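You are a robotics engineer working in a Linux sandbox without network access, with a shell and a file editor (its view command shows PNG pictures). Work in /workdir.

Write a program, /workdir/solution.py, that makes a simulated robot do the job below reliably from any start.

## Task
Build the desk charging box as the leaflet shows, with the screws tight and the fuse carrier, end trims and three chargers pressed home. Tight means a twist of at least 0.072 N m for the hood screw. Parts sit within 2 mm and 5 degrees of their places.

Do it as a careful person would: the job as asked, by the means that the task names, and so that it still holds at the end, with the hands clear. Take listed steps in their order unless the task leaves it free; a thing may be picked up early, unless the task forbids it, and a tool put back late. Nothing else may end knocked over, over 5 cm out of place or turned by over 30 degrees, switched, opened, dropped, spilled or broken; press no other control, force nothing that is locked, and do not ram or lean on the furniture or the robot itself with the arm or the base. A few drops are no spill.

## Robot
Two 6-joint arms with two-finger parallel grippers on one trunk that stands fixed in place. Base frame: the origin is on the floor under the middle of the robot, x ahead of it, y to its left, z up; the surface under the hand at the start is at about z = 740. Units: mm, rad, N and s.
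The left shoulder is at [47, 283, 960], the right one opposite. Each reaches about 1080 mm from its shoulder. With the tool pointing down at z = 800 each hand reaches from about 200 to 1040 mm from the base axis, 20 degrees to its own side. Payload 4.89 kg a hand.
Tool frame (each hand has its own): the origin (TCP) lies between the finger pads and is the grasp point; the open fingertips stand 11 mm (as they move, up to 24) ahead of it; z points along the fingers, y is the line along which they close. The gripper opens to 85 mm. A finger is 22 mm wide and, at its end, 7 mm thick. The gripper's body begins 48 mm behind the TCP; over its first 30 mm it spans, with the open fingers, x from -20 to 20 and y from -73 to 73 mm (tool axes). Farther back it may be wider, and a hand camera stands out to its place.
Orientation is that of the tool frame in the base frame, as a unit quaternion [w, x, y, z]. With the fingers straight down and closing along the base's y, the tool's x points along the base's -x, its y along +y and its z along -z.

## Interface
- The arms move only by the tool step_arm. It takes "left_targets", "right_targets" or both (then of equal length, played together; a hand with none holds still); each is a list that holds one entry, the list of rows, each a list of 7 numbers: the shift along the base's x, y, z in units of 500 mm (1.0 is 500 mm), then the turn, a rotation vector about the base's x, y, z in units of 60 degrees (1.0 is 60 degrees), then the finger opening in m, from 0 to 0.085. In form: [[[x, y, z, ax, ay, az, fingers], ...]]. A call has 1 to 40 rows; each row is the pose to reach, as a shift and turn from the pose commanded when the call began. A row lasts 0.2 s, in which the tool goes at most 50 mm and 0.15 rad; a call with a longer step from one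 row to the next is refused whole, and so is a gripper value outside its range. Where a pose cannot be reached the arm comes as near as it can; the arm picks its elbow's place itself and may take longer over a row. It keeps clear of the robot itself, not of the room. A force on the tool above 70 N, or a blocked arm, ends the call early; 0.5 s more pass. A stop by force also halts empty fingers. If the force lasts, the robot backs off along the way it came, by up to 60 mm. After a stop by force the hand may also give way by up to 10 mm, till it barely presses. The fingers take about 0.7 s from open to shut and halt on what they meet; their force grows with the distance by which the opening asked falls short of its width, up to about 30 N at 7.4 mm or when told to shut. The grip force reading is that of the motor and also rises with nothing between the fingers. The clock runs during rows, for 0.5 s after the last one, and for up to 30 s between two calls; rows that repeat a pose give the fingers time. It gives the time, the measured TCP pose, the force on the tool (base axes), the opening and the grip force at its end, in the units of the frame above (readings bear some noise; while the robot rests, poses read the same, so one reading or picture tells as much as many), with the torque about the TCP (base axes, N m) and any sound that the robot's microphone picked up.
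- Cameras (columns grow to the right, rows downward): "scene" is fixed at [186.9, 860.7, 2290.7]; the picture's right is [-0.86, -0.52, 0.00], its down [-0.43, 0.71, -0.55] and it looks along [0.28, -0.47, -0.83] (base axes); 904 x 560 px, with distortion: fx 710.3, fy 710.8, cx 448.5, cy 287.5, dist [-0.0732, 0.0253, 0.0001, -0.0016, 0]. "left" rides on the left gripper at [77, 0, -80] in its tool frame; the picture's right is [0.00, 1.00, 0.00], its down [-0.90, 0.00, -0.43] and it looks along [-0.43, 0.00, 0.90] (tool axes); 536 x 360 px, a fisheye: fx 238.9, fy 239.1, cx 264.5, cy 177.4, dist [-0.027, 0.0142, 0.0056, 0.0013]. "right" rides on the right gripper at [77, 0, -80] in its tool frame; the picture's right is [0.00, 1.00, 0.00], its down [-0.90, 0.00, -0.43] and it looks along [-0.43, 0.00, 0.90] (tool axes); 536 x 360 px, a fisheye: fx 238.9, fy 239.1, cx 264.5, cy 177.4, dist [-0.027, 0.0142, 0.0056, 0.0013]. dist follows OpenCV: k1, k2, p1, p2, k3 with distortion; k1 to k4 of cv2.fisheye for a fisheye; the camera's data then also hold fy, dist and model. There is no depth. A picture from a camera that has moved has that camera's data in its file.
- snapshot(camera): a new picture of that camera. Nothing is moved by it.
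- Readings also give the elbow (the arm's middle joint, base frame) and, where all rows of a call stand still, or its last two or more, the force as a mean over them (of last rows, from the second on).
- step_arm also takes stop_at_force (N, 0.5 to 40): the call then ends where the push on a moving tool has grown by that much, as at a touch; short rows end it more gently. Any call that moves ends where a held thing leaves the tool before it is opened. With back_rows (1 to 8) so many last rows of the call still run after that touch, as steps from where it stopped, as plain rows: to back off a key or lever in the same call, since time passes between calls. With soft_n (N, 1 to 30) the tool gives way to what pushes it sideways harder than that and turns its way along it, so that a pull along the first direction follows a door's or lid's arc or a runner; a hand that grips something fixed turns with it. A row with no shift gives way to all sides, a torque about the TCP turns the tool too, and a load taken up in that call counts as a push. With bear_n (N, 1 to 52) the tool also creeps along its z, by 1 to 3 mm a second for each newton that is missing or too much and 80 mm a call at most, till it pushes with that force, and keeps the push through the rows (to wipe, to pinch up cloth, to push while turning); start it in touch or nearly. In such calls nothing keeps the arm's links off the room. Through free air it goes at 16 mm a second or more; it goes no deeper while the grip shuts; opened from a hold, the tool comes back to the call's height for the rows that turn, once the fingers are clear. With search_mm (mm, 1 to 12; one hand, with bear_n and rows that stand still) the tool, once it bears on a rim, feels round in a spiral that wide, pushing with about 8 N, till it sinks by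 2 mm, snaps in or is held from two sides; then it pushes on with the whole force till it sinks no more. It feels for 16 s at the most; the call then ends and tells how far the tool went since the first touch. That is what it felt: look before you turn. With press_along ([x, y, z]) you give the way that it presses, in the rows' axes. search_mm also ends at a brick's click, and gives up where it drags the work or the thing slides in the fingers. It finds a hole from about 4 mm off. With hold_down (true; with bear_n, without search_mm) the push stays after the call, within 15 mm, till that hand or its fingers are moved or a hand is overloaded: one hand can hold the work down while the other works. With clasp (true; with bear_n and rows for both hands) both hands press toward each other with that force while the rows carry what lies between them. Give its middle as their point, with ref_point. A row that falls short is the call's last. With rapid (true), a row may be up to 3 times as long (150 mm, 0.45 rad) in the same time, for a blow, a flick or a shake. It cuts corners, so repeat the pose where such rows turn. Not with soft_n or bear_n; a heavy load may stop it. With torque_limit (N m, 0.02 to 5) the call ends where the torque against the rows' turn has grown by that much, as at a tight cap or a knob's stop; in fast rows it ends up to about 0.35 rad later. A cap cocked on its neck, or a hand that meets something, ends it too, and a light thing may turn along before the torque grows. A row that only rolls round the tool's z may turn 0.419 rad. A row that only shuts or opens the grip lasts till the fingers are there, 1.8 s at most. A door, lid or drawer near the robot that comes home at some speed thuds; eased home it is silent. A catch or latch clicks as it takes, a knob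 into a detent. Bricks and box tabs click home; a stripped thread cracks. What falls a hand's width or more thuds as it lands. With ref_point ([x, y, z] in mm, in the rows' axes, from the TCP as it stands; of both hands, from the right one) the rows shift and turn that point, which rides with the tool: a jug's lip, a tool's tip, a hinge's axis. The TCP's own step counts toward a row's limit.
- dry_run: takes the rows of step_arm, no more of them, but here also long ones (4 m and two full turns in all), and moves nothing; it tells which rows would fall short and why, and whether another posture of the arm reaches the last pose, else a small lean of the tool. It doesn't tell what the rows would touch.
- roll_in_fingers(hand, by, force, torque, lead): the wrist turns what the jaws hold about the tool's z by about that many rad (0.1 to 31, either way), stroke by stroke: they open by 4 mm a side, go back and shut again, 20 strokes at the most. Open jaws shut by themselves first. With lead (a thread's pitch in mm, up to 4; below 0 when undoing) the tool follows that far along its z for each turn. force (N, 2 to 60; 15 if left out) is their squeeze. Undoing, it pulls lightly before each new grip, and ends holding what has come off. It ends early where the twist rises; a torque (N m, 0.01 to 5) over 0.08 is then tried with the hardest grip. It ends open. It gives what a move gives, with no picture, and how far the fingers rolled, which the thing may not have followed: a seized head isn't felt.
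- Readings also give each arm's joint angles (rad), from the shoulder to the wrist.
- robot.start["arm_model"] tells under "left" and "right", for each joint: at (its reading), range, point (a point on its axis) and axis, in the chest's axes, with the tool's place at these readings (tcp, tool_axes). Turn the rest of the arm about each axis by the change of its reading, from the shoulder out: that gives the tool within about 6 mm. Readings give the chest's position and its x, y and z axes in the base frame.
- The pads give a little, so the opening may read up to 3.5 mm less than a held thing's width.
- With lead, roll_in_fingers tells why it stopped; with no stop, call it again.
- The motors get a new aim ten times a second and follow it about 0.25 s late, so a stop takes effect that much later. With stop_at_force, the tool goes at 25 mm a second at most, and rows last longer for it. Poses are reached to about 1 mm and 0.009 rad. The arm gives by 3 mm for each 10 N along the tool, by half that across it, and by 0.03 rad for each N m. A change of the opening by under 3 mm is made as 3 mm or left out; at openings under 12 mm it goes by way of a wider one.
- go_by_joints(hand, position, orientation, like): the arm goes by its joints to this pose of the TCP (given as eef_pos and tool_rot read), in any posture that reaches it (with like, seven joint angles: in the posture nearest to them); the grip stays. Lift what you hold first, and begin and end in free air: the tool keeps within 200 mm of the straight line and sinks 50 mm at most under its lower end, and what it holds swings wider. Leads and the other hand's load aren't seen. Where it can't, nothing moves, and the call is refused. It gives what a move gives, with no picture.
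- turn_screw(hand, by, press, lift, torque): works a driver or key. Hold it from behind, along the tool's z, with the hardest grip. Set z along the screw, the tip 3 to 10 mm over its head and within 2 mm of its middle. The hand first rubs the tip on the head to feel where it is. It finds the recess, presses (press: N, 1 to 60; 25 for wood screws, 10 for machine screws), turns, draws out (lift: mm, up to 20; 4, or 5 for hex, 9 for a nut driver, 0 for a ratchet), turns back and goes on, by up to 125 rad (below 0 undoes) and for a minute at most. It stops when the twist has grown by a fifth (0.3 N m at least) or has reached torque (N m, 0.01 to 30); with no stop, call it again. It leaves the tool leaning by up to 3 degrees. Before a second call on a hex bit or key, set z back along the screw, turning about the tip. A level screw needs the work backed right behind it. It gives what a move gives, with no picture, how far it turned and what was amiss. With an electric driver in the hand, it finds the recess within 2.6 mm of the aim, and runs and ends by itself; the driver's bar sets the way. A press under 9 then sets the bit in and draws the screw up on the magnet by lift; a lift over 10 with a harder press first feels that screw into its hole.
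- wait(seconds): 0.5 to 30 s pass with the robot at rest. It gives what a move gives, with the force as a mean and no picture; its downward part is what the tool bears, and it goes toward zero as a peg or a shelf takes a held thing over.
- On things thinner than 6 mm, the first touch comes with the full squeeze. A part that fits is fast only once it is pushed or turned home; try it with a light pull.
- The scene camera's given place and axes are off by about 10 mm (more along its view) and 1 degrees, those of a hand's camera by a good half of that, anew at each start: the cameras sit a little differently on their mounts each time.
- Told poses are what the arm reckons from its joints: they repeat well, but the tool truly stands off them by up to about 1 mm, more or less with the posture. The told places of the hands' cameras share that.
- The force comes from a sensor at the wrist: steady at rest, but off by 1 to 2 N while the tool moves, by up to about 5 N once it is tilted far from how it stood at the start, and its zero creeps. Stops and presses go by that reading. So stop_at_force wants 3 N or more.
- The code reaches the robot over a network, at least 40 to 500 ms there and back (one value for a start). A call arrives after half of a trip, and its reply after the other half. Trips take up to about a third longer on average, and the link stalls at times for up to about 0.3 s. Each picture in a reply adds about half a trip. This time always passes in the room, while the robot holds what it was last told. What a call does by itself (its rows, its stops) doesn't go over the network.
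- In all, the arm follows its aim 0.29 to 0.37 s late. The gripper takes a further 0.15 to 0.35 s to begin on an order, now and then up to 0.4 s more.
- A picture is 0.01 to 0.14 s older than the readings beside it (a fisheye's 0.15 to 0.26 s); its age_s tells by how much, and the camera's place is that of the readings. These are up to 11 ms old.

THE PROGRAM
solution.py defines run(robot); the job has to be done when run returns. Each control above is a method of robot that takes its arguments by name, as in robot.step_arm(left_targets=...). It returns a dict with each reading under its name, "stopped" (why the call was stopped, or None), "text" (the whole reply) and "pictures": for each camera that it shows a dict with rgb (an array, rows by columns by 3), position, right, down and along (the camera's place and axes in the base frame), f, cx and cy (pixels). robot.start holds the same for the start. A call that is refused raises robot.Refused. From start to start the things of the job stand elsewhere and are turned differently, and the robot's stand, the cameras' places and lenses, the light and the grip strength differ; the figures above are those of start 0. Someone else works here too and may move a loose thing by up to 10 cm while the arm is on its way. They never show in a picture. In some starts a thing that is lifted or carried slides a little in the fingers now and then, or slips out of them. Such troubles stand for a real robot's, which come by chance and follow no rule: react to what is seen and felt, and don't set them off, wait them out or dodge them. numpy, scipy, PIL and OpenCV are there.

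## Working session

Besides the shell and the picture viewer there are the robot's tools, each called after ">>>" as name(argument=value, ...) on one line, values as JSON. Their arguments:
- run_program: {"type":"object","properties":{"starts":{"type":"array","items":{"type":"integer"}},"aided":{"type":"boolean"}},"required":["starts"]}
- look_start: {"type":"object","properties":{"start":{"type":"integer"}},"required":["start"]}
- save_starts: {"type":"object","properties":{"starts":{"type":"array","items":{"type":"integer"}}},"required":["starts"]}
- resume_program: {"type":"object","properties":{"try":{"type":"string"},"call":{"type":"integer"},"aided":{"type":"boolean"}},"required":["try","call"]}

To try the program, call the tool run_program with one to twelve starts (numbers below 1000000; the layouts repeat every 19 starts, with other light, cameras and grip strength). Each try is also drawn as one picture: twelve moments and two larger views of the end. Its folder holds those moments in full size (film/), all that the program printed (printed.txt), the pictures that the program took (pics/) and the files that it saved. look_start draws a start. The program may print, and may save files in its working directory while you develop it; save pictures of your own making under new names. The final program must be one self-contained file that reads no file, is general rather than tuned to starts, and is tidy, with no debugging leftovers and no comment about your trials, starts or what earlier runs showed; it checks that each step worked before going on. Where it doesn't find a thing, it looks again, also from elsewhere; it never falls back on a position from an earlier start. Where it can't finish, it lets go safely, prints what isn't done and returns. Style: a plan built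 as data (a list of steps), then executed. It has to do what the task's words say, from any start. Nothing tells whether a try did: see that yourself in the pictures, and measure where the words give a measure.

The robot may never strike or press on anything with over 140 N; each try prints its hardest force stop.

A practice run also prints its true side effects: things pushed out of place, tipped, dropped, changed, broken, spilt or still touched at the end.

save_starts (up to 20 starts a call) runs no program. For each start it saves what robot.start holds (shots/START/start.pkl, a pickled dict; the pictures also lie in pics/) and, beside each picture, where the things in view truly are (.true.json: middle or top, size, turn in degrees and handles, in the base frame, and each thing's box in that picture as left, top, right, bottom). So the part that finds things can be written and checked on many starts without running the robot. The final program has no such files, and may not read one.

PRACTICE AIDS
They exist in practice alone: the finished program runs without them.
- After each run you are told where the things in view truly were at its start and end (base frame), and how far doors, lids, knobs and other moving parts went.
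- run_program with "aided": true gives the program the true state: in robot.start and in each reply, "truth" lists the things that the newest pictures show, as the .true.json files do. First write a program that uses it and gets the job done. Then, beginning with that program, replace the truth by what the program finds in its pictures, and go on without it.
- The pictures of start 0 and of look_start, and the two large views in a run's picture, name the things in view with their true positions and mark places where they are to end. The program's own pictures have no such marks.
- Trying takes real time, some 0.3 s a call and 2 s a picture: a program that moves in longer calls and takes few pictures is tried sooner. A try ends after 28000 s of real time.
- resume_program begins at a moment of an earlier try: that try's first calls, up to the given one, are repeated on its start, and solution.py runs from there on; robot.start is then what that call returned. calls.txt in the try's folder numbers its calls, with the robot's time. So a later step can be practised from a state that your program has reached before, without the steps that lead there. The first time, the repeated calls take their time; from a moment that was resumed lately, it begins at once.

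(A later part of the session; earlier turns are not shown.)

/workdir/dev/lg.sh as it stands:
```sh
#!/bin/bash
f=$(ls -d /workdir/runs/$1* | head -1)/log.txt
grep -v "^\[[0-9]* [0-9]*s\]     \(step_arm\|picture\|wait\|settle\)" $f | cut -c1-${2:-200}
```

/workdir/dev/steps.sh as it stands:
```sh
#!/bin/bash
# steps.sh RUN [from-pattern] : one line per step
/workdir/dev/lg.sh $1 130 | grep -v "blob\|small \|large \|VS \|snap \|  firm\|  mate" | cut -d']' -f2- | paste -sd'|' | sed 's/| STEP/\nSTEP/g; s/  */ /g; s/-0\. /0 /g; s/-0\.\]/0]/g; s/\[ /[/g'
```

>>> run_program(starts=[67,68,69,70,58,59,62,63,66,57,60,64], aided=true)

```text
start 67: the program ran to its end; ended at 1718 s after 816 calls; force stops 0; side effects: none; picture: runs/034_start67/film.png
truly, at the start (base frame, mm): charging box foot middle [668.0, 98.0, 762.0], turned 125.0 degrees; green busbar middle [847.0, 85.0, 767.0], turned -90.0 degrees; brown busbar middle [883.0, 85.0, 771.0], turned -90.0 degrees; blue busbar middle [919.0, 85.0, 771.0], turned -90.0 degrees; fuse block middle [877.0, 358.0, 765.0], turned 79.0 degrees; switch module middle [835.0, 504.0, 774.0], turned -13.0 degrees; socket module middle [949.0, 529.0, 772.0], turned 121.0 degrees; socket module middle [937.0, 448.0, 772.0], turned -85.0 degrees; socket module middle [949.0, 355.0, 772.0], turned 122.0 degrees; usb module middle [744.0, 393.0, 772.0], turned 44.0 degrees; window hood middle [983.0, 85.0, 775.0], turned -90.0 degrees; fuse carrier middle [730.0, 340.0, 758.0], turned -79.0 degrees; end trim middle [797.0, -200.0, 758.0], turned 0.0 degrees; end trim middle [811.0, -315.0, 758.0], turned -49.0 degrees; cube charger middle [877.0, -192.0, 778.0], turned -90.0 degrees; cube charger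 middle [877.0, -260.0, 778.0], turned -90.0 degrees
truly, at the end (base frame, mm): charging box foot middle [665.0, 95.0, 762.0], turned 125.0 degrees; switch module middle [706.0, 38.0, 770.0], turned -55.0 degrees; socket module middle [646.0, 123.0, 768.0], turned 125.0 degrees; socket module middle [616.0, 166.0, 768.0], turned 125.0 degrees; socket module middle [676.0, 81.0, 768.0], turned 125.0 degrees; usb module middle [586.0, 209.0, 768.0], turned -55.0 degrees; window hood middle [660.0, 103.0, 771.0], turned 125.0 degrees; fuse carrier middle [733.0, -2.0, 776.0], turned 125.0 degrees; hood screw middle [744.0, -44.0, 783.0], turned 5.0 degrees; hood screw middle [575.0, 250.0, 783.0], turned 20.0 degrees; hood screw middle [769.0, -27.0, 783.0], turned 165.0 degrees; hood screw middle [550.0, 233.0, 783.0], turned 154.0 degrees; end trim middle [797.0, -200.0, 758.0], turned 0.0 degrees; end trim middle [811.0, -315.0, 758.0], turned -49.0 degrees; cube charger middle [877.0, -192.0, 778.0], turned -90.0 degrees; cube charger middle [877.0, -260.0, 778.0], turned -90.0 degrees
start screw: the screw left the fingers
start screw: the screw left the fingers
stow driver: no clear way for the right arm
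stow driver: no clear way for the right arm
stow driver: no clear way for the right arm
stow driver: no clear way for the right arm
stow driver: no clear way for the right arm
stow driver: no clear way for the right arm
stow driver: no clear way for the right arm
LEFT 11

start 68: the program ran to its end; ended at 2877 s after 1381 calls; force stops 0; side effects: none; picture: runs/034_start68/film.png
truly, at the start (base frame, mm): charging box foot middle [541.0, -56.0, 762.0], turned 118.0 degrees; green busbar middle [697.0, -65.0, 767.0], turned -90.0 degrees; brown busbar middle [733.0, -65.0, 771.0], turned -90.0 degrees; blue busbar middle [769.0, -65.0, 771.0], turned -90.0 degrees; fuse block middle [670.0, 296.0, 765.0], turned -23.0 degrees; switch module middle [706.0, 407.0, 768.0], turned -101.0 degrees; socket module middle [819.0, 395.0, 766.0], turned -41.0 degrees; socket module middle [878.0, 292.0, 762.0], turned 178.0 degrees; socket module middle [567.0, 318.0, 772.0], turned -43.0 degrees; usb module middle [677.0, 224.0, 772.0], turned 35.0 degrees; window hood middle [824.0, 42.0, 775.0], turned -88.0 degrees; fuse carrier middle [615.0, 205.0, 758.0], turned -74.0 degrees; hood screw middle [573.0, -343.0, 760.0], turned -80.0 degrees; hood screw middle [579.0, -377.0, 760.0], turned -80.0 degrees; hood screw middle [585.0, -410.0, 760.0], turned -80.0 degrees; hood screw middle [589.0, -496.0, 755.0], turned -99.0 degrees
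truly, at the end (base frame, mm): charging box foot middle [540.0, -58.0, 762.0], turned 118.0 degrees; switch module middle [573.0, -120.0, 770.0], turned 118.0 degrees; socket module middle [499.0, 18.0, 768.0], turned -61.0 degrees; usb module middle [475.0, 64.0, 768.0], turned -62.0 degrees; window hood middle [536.0, -50.0, 771.0], turned 118.0 degrees; fuse carrier middle [596.0, -162.0, 776.0], turned -61.0 degrees; end trim middle [456.0, 99.0, 793.0], turned 118.0 degrees; end trim middle [615.0, -199.0, 793.0], turned 118.0 degrees; cube charger middle [524.0, -28.0, 793.0], turned 118.0 degrees; cube charger middle [549.0, -73.0, 793.0], turned 118.0 degrees; cube charger middle [444.0, 352.0, 762.0], turned 180.0 degrees
start screw: the fingers do not get at the screw
stow driver: the driver does not go into its stand
fit charger: the charger does not go into its seat
fit charger: the charger does not go into its seat
fit charger: the charger does not go into its seat
fit charger: the charger does not go into its seat
fit charger: the fingers did not close on the charger
fit charger: the charger does not go into its seat
fit charger: the charger does not go into its seat
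LEFT 2

start 69: the program ran to its end; ended at 1939 s after 939 calls; force stops 0; side effects: none; picture: runs/034_start69/film.png
truly, at the start (base frame, mm): charging box foot middle [556.0, -13.0, 762.0], turned 76.0 degrees; green busbar middle [697.0, -15.0, 767.0], turned -90.0 degrees; brown busbar middle [733.0, -15.0, 771.0], turned -90.0 degrees; blue busbar middle [769.0, -15.0, 771.0], turned -90.0 degrees; fuse block middle [575.0, 418.0, 765.0], turned 2.0 degrees; switch module middle [678.0, 399.0, 774.0], turned 83.0 degrees; socket module middle [796.0, 403.0, 772.0], turned -59.0 degrees; socket module middle [721.0, 276.0, 772.0], turned -15.0 degrees; socket module middle [782.0, 249.0, 772.0], turned -95.0 degrees; usb module middle [643.0, 243.0, 772.0], turned 17.0 degrees; window hood middle [833.0, -15.0, 775.0], turned -90.0 degrees; fuse carrier middle [558.0, 244.0, 758.0], turned -116.0 degrees; hood screw middle [619.0, -277.0, 756.0], turned 72.0 degrees; hood screw middle [590.0, -348.0, 760.0], turned -90.0 degrees; end trim middle [658.0, -276.0, 758.0], turned 157.0 degrees; end trim middle [647.0, -395.0, 758.0], turned 0.0 degrees
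truly, at the end (base frame, mm): charging box foot middle [556.0, -12.0, 762.0], turned 76.0 degrees; fuse block middle [528.0, -127.0, 761.0], turned -104.0 degrees; switch module middle [539.0, -81.0, 770.0], turned -104.0 degrees; socket module middle [566.0, 21.0, 768.0], turned 76.0 degrees; socket module middle [553.0, -29.0, 768.0], turned 76.0 degrees; socket module middle [578.0, 71.0, 768.0], turned 76.0 degrees; usb module middle [591.0, 121.0, 768.0], turned 75.0 degrees; window hood middle [559.0, -4.0, 771.0], turned 76.0 degrees; fuse carrier middle [528.0, -127.0, 776.0], turned 76.0 degrees; end trim middle [600.0, 160.0, 793.0], turned -104.0 degrees; end trim middle [518.0, -167.0, 793.0], turned 76.0 degrees; cube charger middle [578.0, 71.0, 793.0], turned 76.0 degrees; cube charger middle [566.0, 21.0, 793.0], turned 76.0 degrees; cube charger middle [553.0, -29.0, 793.0], turned 76.0 degrees
start screw: the fingers do not get at the screw
BUILT

start 70: the program ran to its end; ended at 1970 s after 958 calls; force stops 0; side effects: none; picture: runs/034_start70/film.png
truly, at the start (base frame, mm): charging box foot middle [590.0, -44.0, 762.0], turned 99.0 degrees; green busbar middle [797.0, -65.0, 767.0], turned -90.0 degrees; brown busbar middle [833.0, -65.0, 771.0], turned -90.0 degrees; blue busbar middle [869.0, -65.0, 771.0], turned -90.0 degrees; fuse block middle [654.0, 304.0, 761.0], turned -173.0 degrees; switch module middle [866.0, 268.0, 774.0], turned -18.0 degrees; socket module middle [706.0, 390.0, 766.0], turned -128.0 degrees; socket module middle [792.0, 260.0, 772.0], turned 125.0 degrees; socket module middle [900.0, 185.0, 772.0], turned -61.0 degrees; usb module middle [746.0, 98.0, 760.0], turned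 91.0 degrees; window hood middle [933.0, -65.0, 775.0], turned -90.0 degrees; fuse carrier middle [691.0, 156.0, 746.0], turned 38.0 degrees; end trim middle [744.0, -338.0, 758.0], turned -97.0 degrees; end trim middle [747.0, -445.0, 758.0], turned 0.0 degrees; cube charger middle [827.0, -342.0, 778.0], turned -90.0 degrees; cube charger middle [827.0, -410.0, 778.0], turned -90.0 degrees
truly, at the end (base frame, mm): charging box foot middle [591.0, -44.0, 762.0], turned 99.0 degrees; switch module middle [603.0, -114.0, 770.0], turned -81.0 degrees; socket module middle [578.0, 41.0, 768.0], turned 99.0 degrees; socket module middle [595.0, -62.0, 768.0], turned 99.0 degrees; socket module middle [586.0, -10.0, 768.0], turned 99.0 degrees; usb module middle [570.0, 91.0, 768.0], turned -81.0 degrees; window hood middle [590.0, -36.0, 771.0], turned 99.0 degrees; fuse carrier middle [610.0, -162.0, 776.0], turned 99.0 degrees; end trim middle [617.0, -203.0, 793.0], turned -81.0 degrees; end trim middle [563.0, 131.0, 793.0], turned 100.0 degrees; cube charger middle [578.0, 41.0, 793.0], turned 99.0 degrees; cube charger middle [586.0, -10.0, 793.0], turned 99.0 degrees; cube charger middle [595.0, -62.0, 793.0], turned 99.0 degrees
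start screw: the screw left the fingers
stow driver: the driver does not go into its stand
fit trim: the trim does not show where it was
BUILT

start 58: the program ran to its end; ended at 1494 s after 706 calls; force stops 0; side effects: none; picture: runs/034_start58/film.png
truly, at the start (base frame, mm): charging box foot middle [600.0, -14.0, 762.0], turned -92.0 degrees; green busbar middle [697.0, -15.0, 767.0], turned -90.0 degrees; brown busbar middle [733.0, -15.0, 771.0], turned -90.0 degrees; blue busbar middle [769.0, -15.0, 771.0], turned -90.0 degrees; fuse block middle [729.0, 235.0, 765.0], turned -178.0 degrees; switch module middle [707.0, 418.0, 774.0], turned 36.0 degrees; socket module middle [800.0, 438.0, 766.0], turned 144.0 degrees; socket module middle [811.0, 350.0, 772.0], turned 52.0 degrees; socket module middle [563.0, 316.0, 766.0], turned -86.0 degrees; usb module middle [644.0, 294.0, 772.0], turned -95.0 degrees; window hood middle [833.0, -15.0, 775.0], turned -90.0 degrees; fuse carrier middle [562.0, 217.0, 754.0], turned -102.0 degrees; hood screw middle [680.0, -293.0, 755.0], turned 54.0 degrees; hood screw middle [590.0, -314.0, 760.0], turned -90.0 degrees; hood screw middle [676.0, -339.0, 755.0], turned -144.0 degrees; hood screw middle [583.0, -486.0, 743.0], turned -38.0 degrees
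truly, at the end (base frame, mm): charging box foot middle [600.0, -14.0, 762.0], turned -92.0 degrees; switch module middle [604.0, 55.0, 770.0], turned -92.0 degrees; socket module middle [599.0, -49.0, 768.0], turned -93.0 degrees; socket module middle [602.0, 3.0, 768.0], turned -92.0 degrees; socket module middle [597.0, -100.0, 768.0], turned -93.0 degrees; usb module middle [595.0, -153.0, 768.0], turned 87.0 degrees; window hood middle [601.0, -24.0, 771.0], turned -92.0 degrees; fuse carrier middle [606.0, 103.0, 776.0], turned 88.0 degrees; hood screw middle [592.0, 146.0, 788.0], turned 114.0 degrees; hood screw middle [590.0, -314.0, 760.0], turned -90.0 degrees; hood screw middle [622.0, 145.0, 788.0], turned 89.0 degrees; hood screw middle [578.0, -192.0, 788.0], turned -108.0 degrees; end trim middle [647.0, -300.0, 758.0], turned 0.0 degrees; end trim middle [663.0, -389.0, 758.0], turned -94.0 degrees; cube charger middle [727.0, -292.0, 778.0], turned -90.0 degrees; cube charger middle [727.0, -360.0, 778.0], turned -90.0 degrees
start screw: the fingers do not get at the screw
start screw: the fingers do not get at the screw
start screw: the fingers do not get at the screw
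start screw: the fingers do not get at the screw
start screw: the fingers do not get at the screw
start screw: the fingers do not get at the screw
start screw: the fingers do not get at the screw
LEFT 15

start 59: the program ran to its end; ended at 2132 s after 904 calls; force stops 0; side effects: none; picture: runs/034_start59/film.png
truly, at the start (base frame, mm): charging box foot middle [562.0, 67.0, 762.0], turned 109.0 degrees; green busbar middle [747.0, 35.0, 767.0], turned -90.0 degrees; brown busbar middle [783.0, 35.0, 771.0], turned -90.0 degrees; blue busbar middle [819.0, 35.0, 771.0], turned -90.0 degrees; fuse block middle [823.0, 474.0, 765.0], turned -43.0 degrees; switch module middle [664.0, 402.0, 774.0], turned -67.0 degrees; socket module middle [676.0, 503.0, 766.0], turned 136.0 degrees; socket module middle [810.0, 366.0, 772.0], turned 85.0 degrees; socket module middle [831.0, 255.0, 766.0], turned -98.0 degrees; usb module middle [745.0, 330.0, 772.0], turned -90.0 degrees; window hood middle [883.0, 35.0, 775.0], turned -90.0 degrees; fuse carrier middle [689.0, 302.0, 758.0], turned 82.0 degrees; hood screw middle [640.0, -230.0, 760.0], turned -90.0 degrees; hood screw middle [733.0, -301.0, 756.0], turned 60.0 degrees; hood screw middle [629.0, -385.0, 756.0], turned 113.0 degrees; end trim middle [701.0, -227.0, 758.0], turned -132.0 degrees
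truly, at the end (base frame, mm): charging box foot middle [560.0, 66.0, 762.0], turned 109.0 degrees; switch module middle [583.0, 0.0, 770.0], turned -71.0 degrees; socket module middle [550.0, 98.0, 768.0], turned 109.0 degrees; socket module middle [567.0, 49.0, 768.0], turned 109.0 degrees; socket module middle [533.0, 147.0, 768.0], turned 109.0 degrees; usb module middle [515.0, 197.0, 768.0], turned 109.0 degrees; window hood middle [557.0, 75.0, 771.0], turned 109.0 degrees; fuse carrier middle [599.0, -46.0, 776.0], turned -71.0 degrees; end trim middle [612.0, -85.0, 793.0], turned -71.0 degrees; end trim middle [502.0, 235.0, 793.0], turned 109.0 degrees; cube charger middle [550.0, 98.0, 793.0], turned 109.0 degrees; cube charger middle [533.0, 147.0, 793.0], turned 109.0 degrees; cube charger middle [567.0, 49.0, 793.0], turned 109.0 degrees
BUILT

start 62: the program ran to its end; ended at 2106 s after 950 calls; force stops 1, the hardest at 70 N; side effects: none; picture: runs/034_start62/film.png
truly, at the start (base frame, mm): charging box foot middle [526.0, 99.0, 762.0], turned 73.0 degrees; green busbar middle [697.0, 85.0, 767.0], turned -90.0 degrees; brown busbar middle [733.0, 85.0, 771.0], turned -90.0 degrees; blue busbar middle [769.0, 85.0, 771.0], turned -90.0 degrees; fuse block middle [584.0, 521.0, 765.0], turned -133.0 degrees; switch module middle [842.0, 322.0, 768.0], turned -119.0 degrees; socket module middle [795.0, 495.0, 772.0], turned -90.0 degrees; socket module middle [795.0, 430.0, 772.0], turned -90.0 degrees; socket module middle [620.0, 445.0, 772.0], turned -90.0 degrees; usb module middle [695.0, 380.0, 772.0], turned -90.0 degrees; window hood middle [833.0, 85.0, 775.0], turned -90.0 degrees; fuse carrier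 middle [673.0, 336.0, 758.0], turned -91.0 degrees; hood screw middle [590.0, -180.0, 760.0], turned -90.0 degrees; hood screw middle [590.0, -214.0, 760.0], turned -90.0 degrees; hood screw middle [590.0, -248.0, 760.0], turned -90.0 degrees; hood screw middle [558.0, -381.0, 743.0], turned -89.0 degrees
truly, at the end (base frame, mm): charging box foot middle [526.0, 97.0, 762.0], turned 73.0 degrees; switch module middle [505.0, 30.0, 770.0], turned -107.0 degrees; socket module middle [521.0, 80.0, 768.0], turned 73.0 degrees; socket module middle [552.0, 180.0, 768.0], turned 73.0 degrees; socket module middle [536.0, 130.0, 768.0], turned 73.0 degrees; usb module middle [567.0, 229.0, 768.0], turned -107.0 degrees; window hood middle [529.0, 105.0, 771.0], turned 73.0 degrees; fuse carrier middle [491.0, -16.0, 776.0], turned 72.0 degrees; end trim middle [479.0, -56.0, 793.0], turned 73.0 degrees; end trim middle [579.0, 266.0, 793.0], turned 73.0 degrees; cube charger middle [521.0, 80.0, 793.0], turned 73.0 degrees; cube charger middle [536.0, 130.0, 793.0], turned 73.0 degrees; cube charger middle [552.0, 180.0, 793.0], turned 73.0 degrees
fit socket: the socket left the fingers
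fit usb: the usb left the fingers
stow driver: the driver does not go into its stand
BUILT

start 63: the program ran to its end; ended at 777 s after 309 calls; force stops 0; side effects: none; picture: runs/034_start63/film.png
truly, at the start (base frame, mm): charging box foot middle [557.0, -35.0, 762.0], turned -85.0 degrees; green busbar middle [697.0, -15.0, 767.0], turned -90.0 degrees; brown busbar middle [733.0, -15.0, 771.0], turned -90.0 degrees; blue busbar middle [769.0, -15.0, 771.0], turned -90.0 degrees; fuse block middle [584.0, 356.0, 765.0], turned -36.0 degrees; switch module middle [706.0, 433.0, 768.0], turned -154.0 degrees; socket module middle [811.0, 419.0, 772.0], turned 44.0 degrees; socket module middle [795.0, 330.0, 772.0], turned -90.0 degrees; socket module middle [795.0, 265.0, 772.0], turned -90.0 degrees; usb module middle [702.0, 293.0, 772.0], turned 99.0 degrees; window hood middle [833.0, -15.0, 775.0], turned -90.0 degrees; fuse carrier middle [695.0, 206.0, 746.0], turned 103.0 degrees; hood screw middle [557.0, -273.0, 743.0], turned -94.0 degrees; hood screw middle [679.0, -295.0, 755.0], turned -146.0 degrees; hood screw middle [590.0, -348.0, 760.0], turned -90.0 degrees; hood screw middle [594.0, -459.0, 755.0], turned 114.0 degrees
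truly, at the end (base frame, mm): charging box foot middle [557.0, -35.0, 762.0], turned -85.0 degrees; green busbar middle [560.0, -69.0, 753.0], turned -85.0 degrees; brown busbar middle [548.0, -70.0, 757.0], turned -85.0 degrees; blue busbar middle [582.0, -67.0, 757.0], turned 96.0 degrees; fuse block middle [584.0, 356.0, 765.0], turned -36.0 degrees; switch module middle [706.0, 433.0, 768.0], turned -154.0 degrees; socket module middle [811.0, 419.0, 772.0], turned 44.0 degrees; socket module middle [795.0, 330.0, 772.0], turned -90.0 degrees; socket module middle [795.0, 265.0, 772.0], turned -90.0 degrees; usb module middle [702.0, 293.0, 772.0], turned 99.0 degrees; window hood middle [833.0, -15.0, 775.0], turned -90.0 degrees; fuse carrier middle [695.0, 206.0, 746.0], turned 103.0 degrees; hood screw middle [557.0, -273.0, 743.0], turned -94.0 degrees; hood screw middle [679.0, -295.0, 755.0], turned -146.0 degrees; hood screw middle [590.0, -348.0, 760.0], turned -90.0 degrees; hood screw middle [594.0, -459.0, 755.0], turned 114.0 degrees
fit blue bar: the blue bar left the fingers
fit blue bar: the blue bar does not show where it was
fit blue bar: the blue bar does not show where it was
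fit blue bar: the blue bar does not show where it was
fit blue bar: the fingers did not close on the blue bar
fit blue bar: the fingers did not close on the blue bar
fit blue bar: the blue bar left the fingers
LEFT 29

start 66: the program ran to its end; ended at 2374 s after 991 calls; force stops 0; side effects: none; picture: runs/034_start66/film.png
truly, at the start (base frame, mm): charging box foot middle [623.0, -61.0, 762.0], turned -90.0 degrees; green busbar middle [747.0, -65.0, 767.0], turned -90.0 degrees; brown busbar middle [783.0, -65.0, 771.0], turned -90.0 degrees; blue busbar middle [819.0, -65.0, 771.0], turned -90.0 degrees; fuse block middle [813.0, 292.0, 765.0], turned -18.0 degrees; switch module middle [712.0, 314.0, 774.0], turned 3.0 degrees; socket module middle [775.0, 389.0, 766.0], turned 150.0 degrees; socket module middle [766.0, 210.0, 772.0], turned -57.0 degrees; socket module middle [845.0, 180.0, 772.0], turned -73.0 degrees; usb module middle [606.0, 198.0, 766.0], turned 46.0 degrees; window hood middle [873.0, -83.0, 775.0], turned 90.0 degrees; fuse carrier middle [669.0, 160.0, 746.0], turned 60.0 degrees; hood screw middle [640.0, -330.0, 760.0], turned -90.0 degrees; hood screw middle [603.0, -323.0, 743.0], turned 178.0 degrees; hood screw middle [640.0, -398.0, 760.0], turned -90.0 degrees; hood screw middle [597.0, -520.0, 743.0], turned -160.0 degrees
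truly, at the end (base frame, mm): charging box foot middle [624.0, -61.0, 762.0], turned -90.0 degrees; switch module middle [624.0, 8.0, 770.0], turned -90.0 degrees; socket module middle [625.0, -147.0, 768.0], turned -90.0 degrees; socket module middle [624.0, -43.0, 768.0], turned -90.0 degrees; socket module middle [625.0, -95.0, 768.0], turned -90.0 degrees; usb module middle [625.0, -199.0, 768.0], turned 90.0 degrees; window hood middle [624.0, -70.0, 771.0], turned -89.0 degrees; fuse carrier middle [624.0, 57.0, 776.0], turned -90.0 degrees; end trim middle [625.0, -239.0, 793.0], turned 91.0 degrees; end trim middle [622.0, 99.0, 793.0], turned 90.0 degrees; cube charger middle [625.0, -147.0, 793.0], turned -90.0 degrees; cube charger middle [625.0, -95.0, 793.0], turned -90.0 degrees; cube charger middle [624.0, -43.0, 793.0], turned -90.0 degrees
BUILT

start 57: the program ran to its end; ended at 1973 s after 1001 calls; force stops 0; side effects: none; picture: runs/034_start57/film.png
truly, at the start (base frame, mm): charging box foot middle [672.0, 5.0, 762.0], turned -94.0 degrees; green busbar middle [797.0, -15.0, 767.0], turned -90.0 degrees; brown busbar middle [833.0, -15.0, 771.0], turned -90.0 degrees; blue busbar middle [869.0, -15.0, 771.0], turned -90.0 degrees; fuse block middle [685.0, 438.0, 761.0], turned -110.0 degrees; switch module middle [744.0, 365.0, 774.0], turned -91.0 degrees; socket module middle [676.0, 359.0, 772.0], turned -128.0 degrees; socket module middle [924.0, 361.0, 772.0], turned -175.0 degrees; socket module middle [918.0, 204.0, 768.0], turned -79.0 degrees; usb module middle [769.0, 297.0, 772.0], turned 105.0 degrees; window hood middle [933.0, -15.0, 775.0], turned -90.0 degrees; fuse carrier middle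 [797.0, 226.0, 756.0], turned -87.0 degrees; hood screw middle [651.0, -459.0, 743.0], turned 125.0 degrees; end trim middle [747.0, -302.0, 758.0], turned 0.0 degrees; end trim middle [746.0, -397.0, 758.0], turned 0.0 degrees; cube charger middle [827.0, -294.0, 778.0], turned -90.0 degrees
truly, at the end (base frame, mm): charging box foot middle [672.0, 5.0, 762.0], turned -94.0 degrees; switch module middle [678.0, 75.0, 770.0], turned -94.0 degrees; socket module middle [670.0, -28.0, 768.0], turned -94.0 degrees; socket module middle [674.0, 24.0, 768.0], turned -94.0 degrees; socket module middle [667.0, -80.0, 768.0], turned -94.0 degrees; usb module middle [663.0, -133.0, 768.0], turned 86.0 degrees; window hood middle [672.0, -4.0, 771.0], turned -94.0 degrees; fuse carrier middle [681.0, 123.0, 776.0], turned -94.0 degrees; end trim middle [660.0, -173.0, 793.0], turned 86.0 degrees; end trim middle [684.0, 164.0, 793.0], turned 86.0 degrees; cube charger middle [667.0, -80.0, 793.0], turned -94.0 degrees; cube charger middle [670.0, -28.0, 793.0], turned -94.0 degrees; cube charger middle [674.0, 24.0, 793.0], turned -94.0 degrees
survey: the leaflet does not show
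start screw: the fingers did not close on the screw
start screw: the fingers did not close on the screw
start screw: the screw left the fingers
BUILT

start 60: the program ran to its end; ended at 2101 s after 977 calls; force stops 0; side effects: none; picture: runs/034_start60/film.png
truly, at the start (base frame, mm): charging box foot middle [537.0, -34.0, 762.0], turned 105.0 degrees; green busbar middle [747.0, -65.0, 767.0], turned -90.0 degrees; brown busbar middle [783.0, -65.0, 771.0], turned -90.0 degrees; blue busbar middle [819.0, -65.0, 771.0], turned -90.0 degrees; fuse block middle [676.0, 294.0, 765.0], turned 43.0 degrees; switch module middle [651.0, 414.0, 763.0], turned -85.0 degrees; socket module middle [882.0, 388.0, 766.0], turned 131.0 degrees; socket module middle [856.0, 295.0, 772.0], turned 163.0 degrees; socket module middle [845.0, 215.0, 772.0], turned -90.0 degrees; usb module middle [710.0, 201.0, 772.0], turned 57.0 degrees; window hood middle [883.0, -65.0, 775.0], turned -90.0 degrees; fuse carrier middle [604.0, 204.0, 753.0], turned -180.0 degrees; hood screw middle [640.0, -330.0, 760.0], turned -90.0 degrees; end trim middle [697.0, -350.0, 758.0], turned 0.0 degrees; end trim middle [697.0, -445.0, 758.0], turned 0.0 degrees; cube charger middle [777.0, -342.0, 778.0], turned -90.0 degrees
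truly, at the end (base frame, mm): charging box foot middle [537.0, -34.0, 762.0], turned 105.0 degrees; switch module middle [556.0, -102.0, 770.0], turned 105.0 degrees; socket module middle [514.0, 49.0, 768.0], turned 105.0 degrees; socket module middle [542.0, -51.0, 768.0], turned 106.0 degrees; socket module middle [528.0, -1.0, 768.0], turned 105.0 degrees; usb module middle [500.0, 99.0, 768.0], turned 105.0 degrees; window hood middle [534.0, -26.0, 771.0], turned 105.0 degrees; fuse carrier middle [569.0, -149.0, 776.0], turned 106.0 degrees; end trim middle [489.0, 137.0, 793.0], turned 106.0 degrees; end trim middle [579.0, -189.0, 793.0], turned 105.0 degrees; cube charger middle [514.0, 49.0, 793.0], turned 105.0 degrees; cube charger middle [528.0, -1.0, 793.0], turned 105.0 degrees; cube charger middle [542.0, -51.0, 793.0], turned 106.0 degrees
press trim: the trim does not go home
BUILT

start 64: the program ran to its end; ended at 2600 s after 1182 calls; force stops 0; side effects: none; picture: runs/034_start64/film.png
truly, at the start (base frame, mm): charging box foot middle [551.0, -59.0, 762.0], turned 84.0 degrees; green busbar middle [747.0, -65.0, 767.0], turned -90.0 degrees; brown busbar middle [783.0, -65.0, 771.0], turned -90.0 degrees; blue busbar middle [819.0, -65.0, 771.0], turned -90.0 degrees; fuse block middle [670.0, 269.0, 765.0], turned 32.0 degrees; switch module middle [727.0, 359.0, 774.0], turned 163.0 degrees; socket module middle [864.0, 369.0, 772.0], turned -78.0 degrees; socket module middle [848.0, 285.0, 772.0], turned -87.0 degrees; socket module middle [852.0, 220.0, 772.0], turned -87.0 degrees; usb module middle [664.0, 121.0, 761.0], turned 118.0 degrees; window hood middle [883.0, -65.0, 775.0], turned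 -90.0 degrees; fuse carrier middle [697.0, 210.0, 758.0], turned 41.0 degrees; hood screw middle [640.0, -330.0, 760.0], turned -90.0 degrees; hood screw middle [640.0, -364.0, 760.0], turned -90.0 degrees; hood screw middle [640.0, -398.0, 760.0], turned -90.0 degrees; hood screw middle [737.0, -511.0, 756.0], turned 16.0 degrees
truly, at the end (base frame, mm): charging box foot middle [552.0, -60.0, 762.0], turned 84.0 degrees; switch module middle [545.0, -130.0, 770.0], turned 84.0 degrees; socket module middle [556.0, -26.0, 768.0], turned 84.0 degrees; socket module middle [561.0, 25.0, 768.0], turned 84.0 degrees; socket module middle [550.0, -78.0, 768.0], turned 84.0 degrees; usb module middle [566.0, 77.0, 768.0], turned 84.0 degrees; window hood middle [553.0, -51.0, 771.0], turned 84.0 degrees; fuse carrier middle [540.0, -178.0, 776.0], turned 84.0 degrees; hood screw middle [585.0, 116.0, 783.0], turned -136.0 degrees; hood screw middle [555.0, 119.0, 783.0], turned -53.0 degrees; end trim middle [537.0, -219.0, 793.0], turned 85.0 degrees; end trim middle [499.0, -379.0, 746.0], turned 90.0 degrees; cube charger middle [777.0, -342.0, 778.0], turned -90.0 degrees; cube charger middle [777.0, -410.0, 778.0], turned -90.0 degrees; cube charger middle [777.0, -478.0, 778.0], turned -90.0 degrees
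fit trim: the trim does not go into its seat
fit trim: the trim does not go into its seat
fit trim: the trim does not go into its seat
fit trim: the trim does not go into its seat
fit trim: the trim does not go into its seat
fit trim: the trim does not go into its seat
fit trim: the trim does not go into its seat
LEFT 8
```

```bash
cd /workdir; echo == 64; dev/steps.sh 034_start64 | grep "STEP fit trim" | tail -7 | head -3 | cut -c1-1000; grep "VS trim" runs/034_start64/log.txt; echo == 58;  dev/steps.sh 034_start58 | grep "STEP start" | tail -7 | head -4 | cut -c1-200; grep "VS screw\|small screw" runs/034_start58/log.txt | cut -d']' -f2- | paste -sd'|'
```

```text
== 64
STEP fit trim (178, 0, 47.0) 0| take trim right 56.0 [0. 0. -14.] y-0.0 t0.0 7.0| confirm 0.86 [-0.11 0.17 0.02] [0 0. 0.1]| in hand 0.82 [-0.28 0 0 ] [0 0 0.]| hand over to 22.0 [0. 0. 27.3] y-90.0 t180.0 at [531. -3.1 930.9] y139.9 t98.4| in hand 0.90 [0.05 -0.01 0 ] [0 0 0.]| taker sees 0.75 [0.31 -0.46 -0.58] [0. 0.3 0.4]| in hand 0.72 [0.01 0.61 0 ] [0 0. 0]| in hand 0.80 [0.02 0.06 0 ] [0 0. 0.]| box 0.80 [-0.31 0.8 -0.06] [0 0 0.4]| in hand 0.82 [0.02 -0.03 0 ] [0 0. 0.]| box 0.79 [-0.38 -0.37 -0.01] [0 0 0]| touch [0.6 -0.6 6.9]| bear [0.5 -0.5 6.9] [-2.4 1.2 7.3]| jiggled [0.9 -0.5 6.9] [-1. 0.4 4.9]| jiggled [1.1 -1.1 6.9] [1.8 -0.5 5.1]| in hand 0.82 [0.01 0.01 0 ] [0 0. 0.]| box 0.81 [0.25 0.16 -0.02] [0 0 0.]| in hand 0.82 [0.01 -0.06 0 ] [0 0. 0.]| box 0.80 [-0.2 -0.42 -0.01] [0 0 0]| touch [-0.2 -0.4 6.9]| bear [-0.2 -0.4 6.9] [-2.1 1.3 7.3]| jiggled [0.4 -0.5 6.9] [0.1 -0.8 5.6]| jiggled [0.3 -0.2 6.9] [0.4 -1.1 3.9]| in hand 0.80 [0.01 0.08 0 ] [0 0. 0]| box 0.81 [0 0.
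STEP fit trim (178, 0, 47.0) 1| in hand 0.82 [0.01 0.03 0 ] [0 0. 0]| box 0.80 [0.17 -0.05 -0.07] [0 0 -0.1]| in hand 0.82 [0.01 -0.01 0 ] [0 0. 0.]| box 0.80 [-0.24 0.13 0. ] [0 0. 0.]| touch [0.6 -0.2 7.1]| bear [0.6 -0.2 7.1] [-2.2 1.1 7.6]| jiggled [0.6 -0.2 7.1] [-0.6 0.5 3.2]| jiggled [0.7 -0.3 7.1] [-0.4 -1.2 4.2]| in hand 0.83 [0.01 0.02 0 ] [0 0. 0]| box 0.81 [0.09 -0.19 -0.02] [0 0 0.]| in hand 0.82 [0.01 -0.05 0 ] [0 0. 0]| box 0.80 [0.01 0. -0.02] [0. 0 -0.1]| touch [-0.1 0.1 6.9]| bear [-0.1 0.1 6.9] [-1.9 1.2 7.5]| jiggled [0.6 -0.3 7. ] [-0.1 -0.7 5.2]| jiggled [1. -0.6 6.9] [1.5 0.1 5.3]| in hand 0.82 [0. 0.07 0 ] [0 0. 0]| box 0.81 [-0.18 0.06 0 ] [0 0. 0.1]| in hand 0.81 [0.01 -0.03 0 ] [0 0. 0.]| box 0.79 [0.15 -0.21 0.01] [0 0. 0]| touch [0.1 0.2 7.1]| bear [0.1 0.2 7.1] [-1.8 1. 7.8]| jiggled [0.2 -0.2 7.1] [-1.1 0.7 5.3]| jiggled [0.3 -0.2 7.1] [0.9 0.6 3.8]| TROUBLE fit trim the trim does not go into its seat
STEP fit trim (178, 0, 47.0) 2| set aside trim [493.4 311.5 740. ] y-90.0 t0.0| examine trim 0.92 [493.2 311.7 740. ] y-90.0 t0.0| take trim right 22.0 [0. 0. 27.3] y-90.0 t180.0 7.0| confirm 0.90 [-0.03 -0.5 -0.08] [-0.1 0 0.1]| in hand 0.80 [0.03 -0.04 0 ] [0 0. 0.]| in hand 0.75 [0.01 -0.01 0 ] [0 0. 0.]| box 0.82 [0.41 0.23 -0.07] [0 0 0.]| in hand 0.72 [0.01 -0.01 0 ] [0 0. 0.]| box 0.80 [-0.52 -0.17 0 ] [0 0 0]| touch [-0.2 0.2 7.2]| bear [-0.3 0.2 7.2] [-1. -1.4 7.3]| jiggled [-0.2 0.2 7.2] [-0.5 -1.3 5.3]| jiggled [0.3 -0.6 7.3] [1.6 -0.3 3.6]| box 0.72 [-0.4 0.38 0. ] [0. 0. 0.1]| second opinion 0.80 [0. 1.34 0.2 ] [-0.2 0. 0. ]| in hand 0.78 [0.01 -1.45 -0.01] [0 0. 0.]| box 0.82 [0.16 0.21 -0.01] [0. 0 0.]| in hand 0.74 [0.01 -0.02 0 ] [0 0. 0.]| box 0.80 [0.07 -0.26 0 ] [0. 0 0]| touch [-0.8 0.2 7.4]| bear [0.5 0.6 7.6] [-1.8 -2.6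 8.5]| jiggled [1. 0.3 7.5] [0.9 -0.7 4.9]| jiggled [1.1 -0.2 7.5] [1.9 -1. 3.8]| box 0.72 [-0.62 0.49 0. ] [0. 0. 0.]| second opinion 0.76 [0. 2.
[111 704s] VS trim d[0.  0.1 0. ] yaw 0 tilt 180/0
[111 704s] VS trim d[0.1 0.2 0. ] yaw 0 tilt 0/0
== 58
STEP start screw (178, 15, 35.0) 0| TROUBLE start screw the fingers do not get at the screw
STEP start screw (178, 15, 35.0) 1| examine screw 0.89 [590. -313.6 752. ] y-67.8 t0.0| TROUBLE start screw the fingers do not get at the screw
STEP start screw (178, 15, 35.0) 2| examine screw 0.93 [586.5 -309.8 752.6] y-46.7 t23.6| TROUBLE start screw the fingers do not get at the screw
STEP start screw (178, 15, 35.0) 3| examine screw 0.90 [590.2 -313.6 752. ] y-56.7 t0.0| TROUBLE start screw the fingers do not get at the screw
 small screw 0.97 [ 590.4 -483.8  742. ] y-165.8 t78.0| small screw 0.77 [ 590.5 -313.6  752. ] y-117.6 t0.0| small screw 0.95 [ 667.6 -337.   754. ] y-15.7 t78.0| small screw 0.95 [ 688.3 -293.3  754. ] y-178.2 t78.0| VS screw d[-0.2  0.3  0.7] yaw -128 tilt 78/78| VS screw d[ 0.5  0.4 -0. ] yaw -28 tilt 0/0| VS screw d[-0.9 -0.1  0.7] yaw 128 tilt 78/78| VS screw d[ 0.5 -0.5  0.7] yaw 128 tilt 78/78
```

```bash
cd /workdir && echo == 68; grep "VS socket\|small .*socket" runs/034_start68/log.txt | cut -d']' -f2- | paste -sd'|'; dev/steps.sh 034_start68 | grep "STEP fit socket (86" | cut -c1-1000; echo == 63; dev/steps.sh 034_start63 | grep "blue bar" | cut -c1-420
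```

```text
== 68
 small charger 0.70 socket 0.42 [ 790.7 -451.4  761.5] y150.0 t90.0| small charger 0.37 socket 0.80 [815.3 391.2 746.6] y-41.3 t16.9| small charger 0.87 socket 0.39 [ 722.2 -398.6  753.9] y-80.1 t0.0| small charger 0.52 socket 0.77 [567.2 318.4 752. ] y-42.5 t0.0| small charger 0.37 socket 0.56 [857.6 292.7 762.4] y66.0 t90.0| VS socket d[0.3 0.7 0.2] yaw -0 tilt 17/17| VS socket d[0.2 0.4 0.5] yaw 0 tilt 0/0| VS socket d[0.1 1.  0.4] yaw -112 tilt 90/90
STEP fit socket (86, 0, 8.0) 0| take socket left 44.8 [35.4 0. 19. ] y-0.0 t90.0 7.0| confirm 0.72 [0.07 0.14 -1. ] [0.1 -0.1 -0.1]| in hand 0.55 [0.01 0. 0.73] [0. 0 0.]| hand over to 44.8 [0. 0. 34.] y180.0 t180.0 at [475.8 7.2 913. ] y141.6 t34.2| in hand 0.44 [0 0.02 -0.07] [0. 0. 0.]| taker sees 0.50 [-0.75 -0.93 0.72] [-0.4 -0.2 -0.2]| in hand 0.41 [-0.69 0.02 0 ] [0. 0. 0]| in hand 0.39 [-0.04 -0.01 0 ] [0.1 0. 0. ]| box 0.72 [0.3 -0.23 -0.02] [0 0 0.]| in hand 0.41 [-0.01 0.02 0 ] [0.1 0. 0 ]| box 0.75 [-0.29 -0.06 -0.07] [0. 0. -0.1]| touch [0. 0.2 0.6]| bear [0.1 0.4 0.5] [-2. -1.7 8.5]| box 0.65 [0.35 0.18 -0.16] [0 0. -0.1]| SEAT socket 0.48 at seat 0.29 [0.76 -0.79 -0.47] [-0.5 0.2 0.1]| DONE fit socket d[0.9 -0.5 0.3] yaw -180 tilt 0/0
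== 63
STEP fit blue bar (34, 12.5, 8.0) 0| examine blue bar 0.72 [768.6 -15.2 762. ] y89.9 t0.0| take blue bar left 5.0 [0. 0. 36.4] y-0.0 t180.0 7.0| confirm 0.70 [0 -0.44 0 ] [0. 0 0.1]| TROUBLE fit blue bar the blue bar left the fingers
STEP fit blue bar (34, 12.5, 8.0) 1| searching blue bar| examine blue bar 0.45 [621.7 -48.8 748.5] y93.2 t4.0| take blue bar left 5.0 [0. 0. 36.4] y-0.0 t180.0 7.0| confirm 0.20 [-0.01 -0.68 0. ] [0 0. 0.7]| TROUBLE fit blue bar the blue bar does not show where it was
STEP fit blue bar (34, 12.5, 8.0) 2| examine blue bar 0.44 [621.7 -47.7 748.5] y93.2 t4.0| take blue bar right 5.0 [0. 0. 36.4] y-0.0 t180.0 7.0| confirm 0.19 [0 -0.3 0. ] [0 0. 0.7]| TROUBLE fit blue bar the blue bar does not show where it was
STEP fit blue bar (34, 12.5, 8.0) 3| examine blue bar 0.41 [621.6 -56.4 748.5] y93.2 t4.0| take blue bar left 5.0 [0. 0. 36.4] y-0.0 t180.0 7.0| confirm 0.20 [-0.01 -0.73 0 ] [0 0 1.]| TROUBLE fit blue bar the blue bar does not show where it was
STEP fit blue bar (34, 12.5, 8.0) 4| examine blue bar 0.43 [625.3 -55. 748.5] y93.4 t4.0| take blue bar right 5.0 [0. 0. 36.4] y180.0 t180.0 7.0| confirm 0.32 [0 0.21 0. ] [0. 0. -0.2]| TROUBLE fit blue bar the fingers did not close on the blue bar
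STEP fit blue bar (34, 12.5, 8.0) 5| examine blue bar 0.53 [626.6 -55.7 748.5] y93.2 t4.0| take blue bar left 5.0 [0. 0. 36.4] y-0.0 t180.0 7.0| confirm 0.49 [0 -1.36 0 ] [0. 0 0]| TROUBLE fit blue bar the fingers did not close on the blue bar
STEP fit blue bar (34, 12.5, 8.0) 6| examine blue bar 0.50 [628.5 -63.3 741.8] y93.4 t0.0| take blue bar right 5.0 [0. 0. 36.4] y180.0 t180.0 7.0| confirm 0.49 [0. -0.26 0 ] [0 0. -0.3]| box 0.60 [-0.2 -0.25 -0.01] [0 0 -0.2]| TROUBLE fit blue bar the blue bar left the fingers| END 29
```

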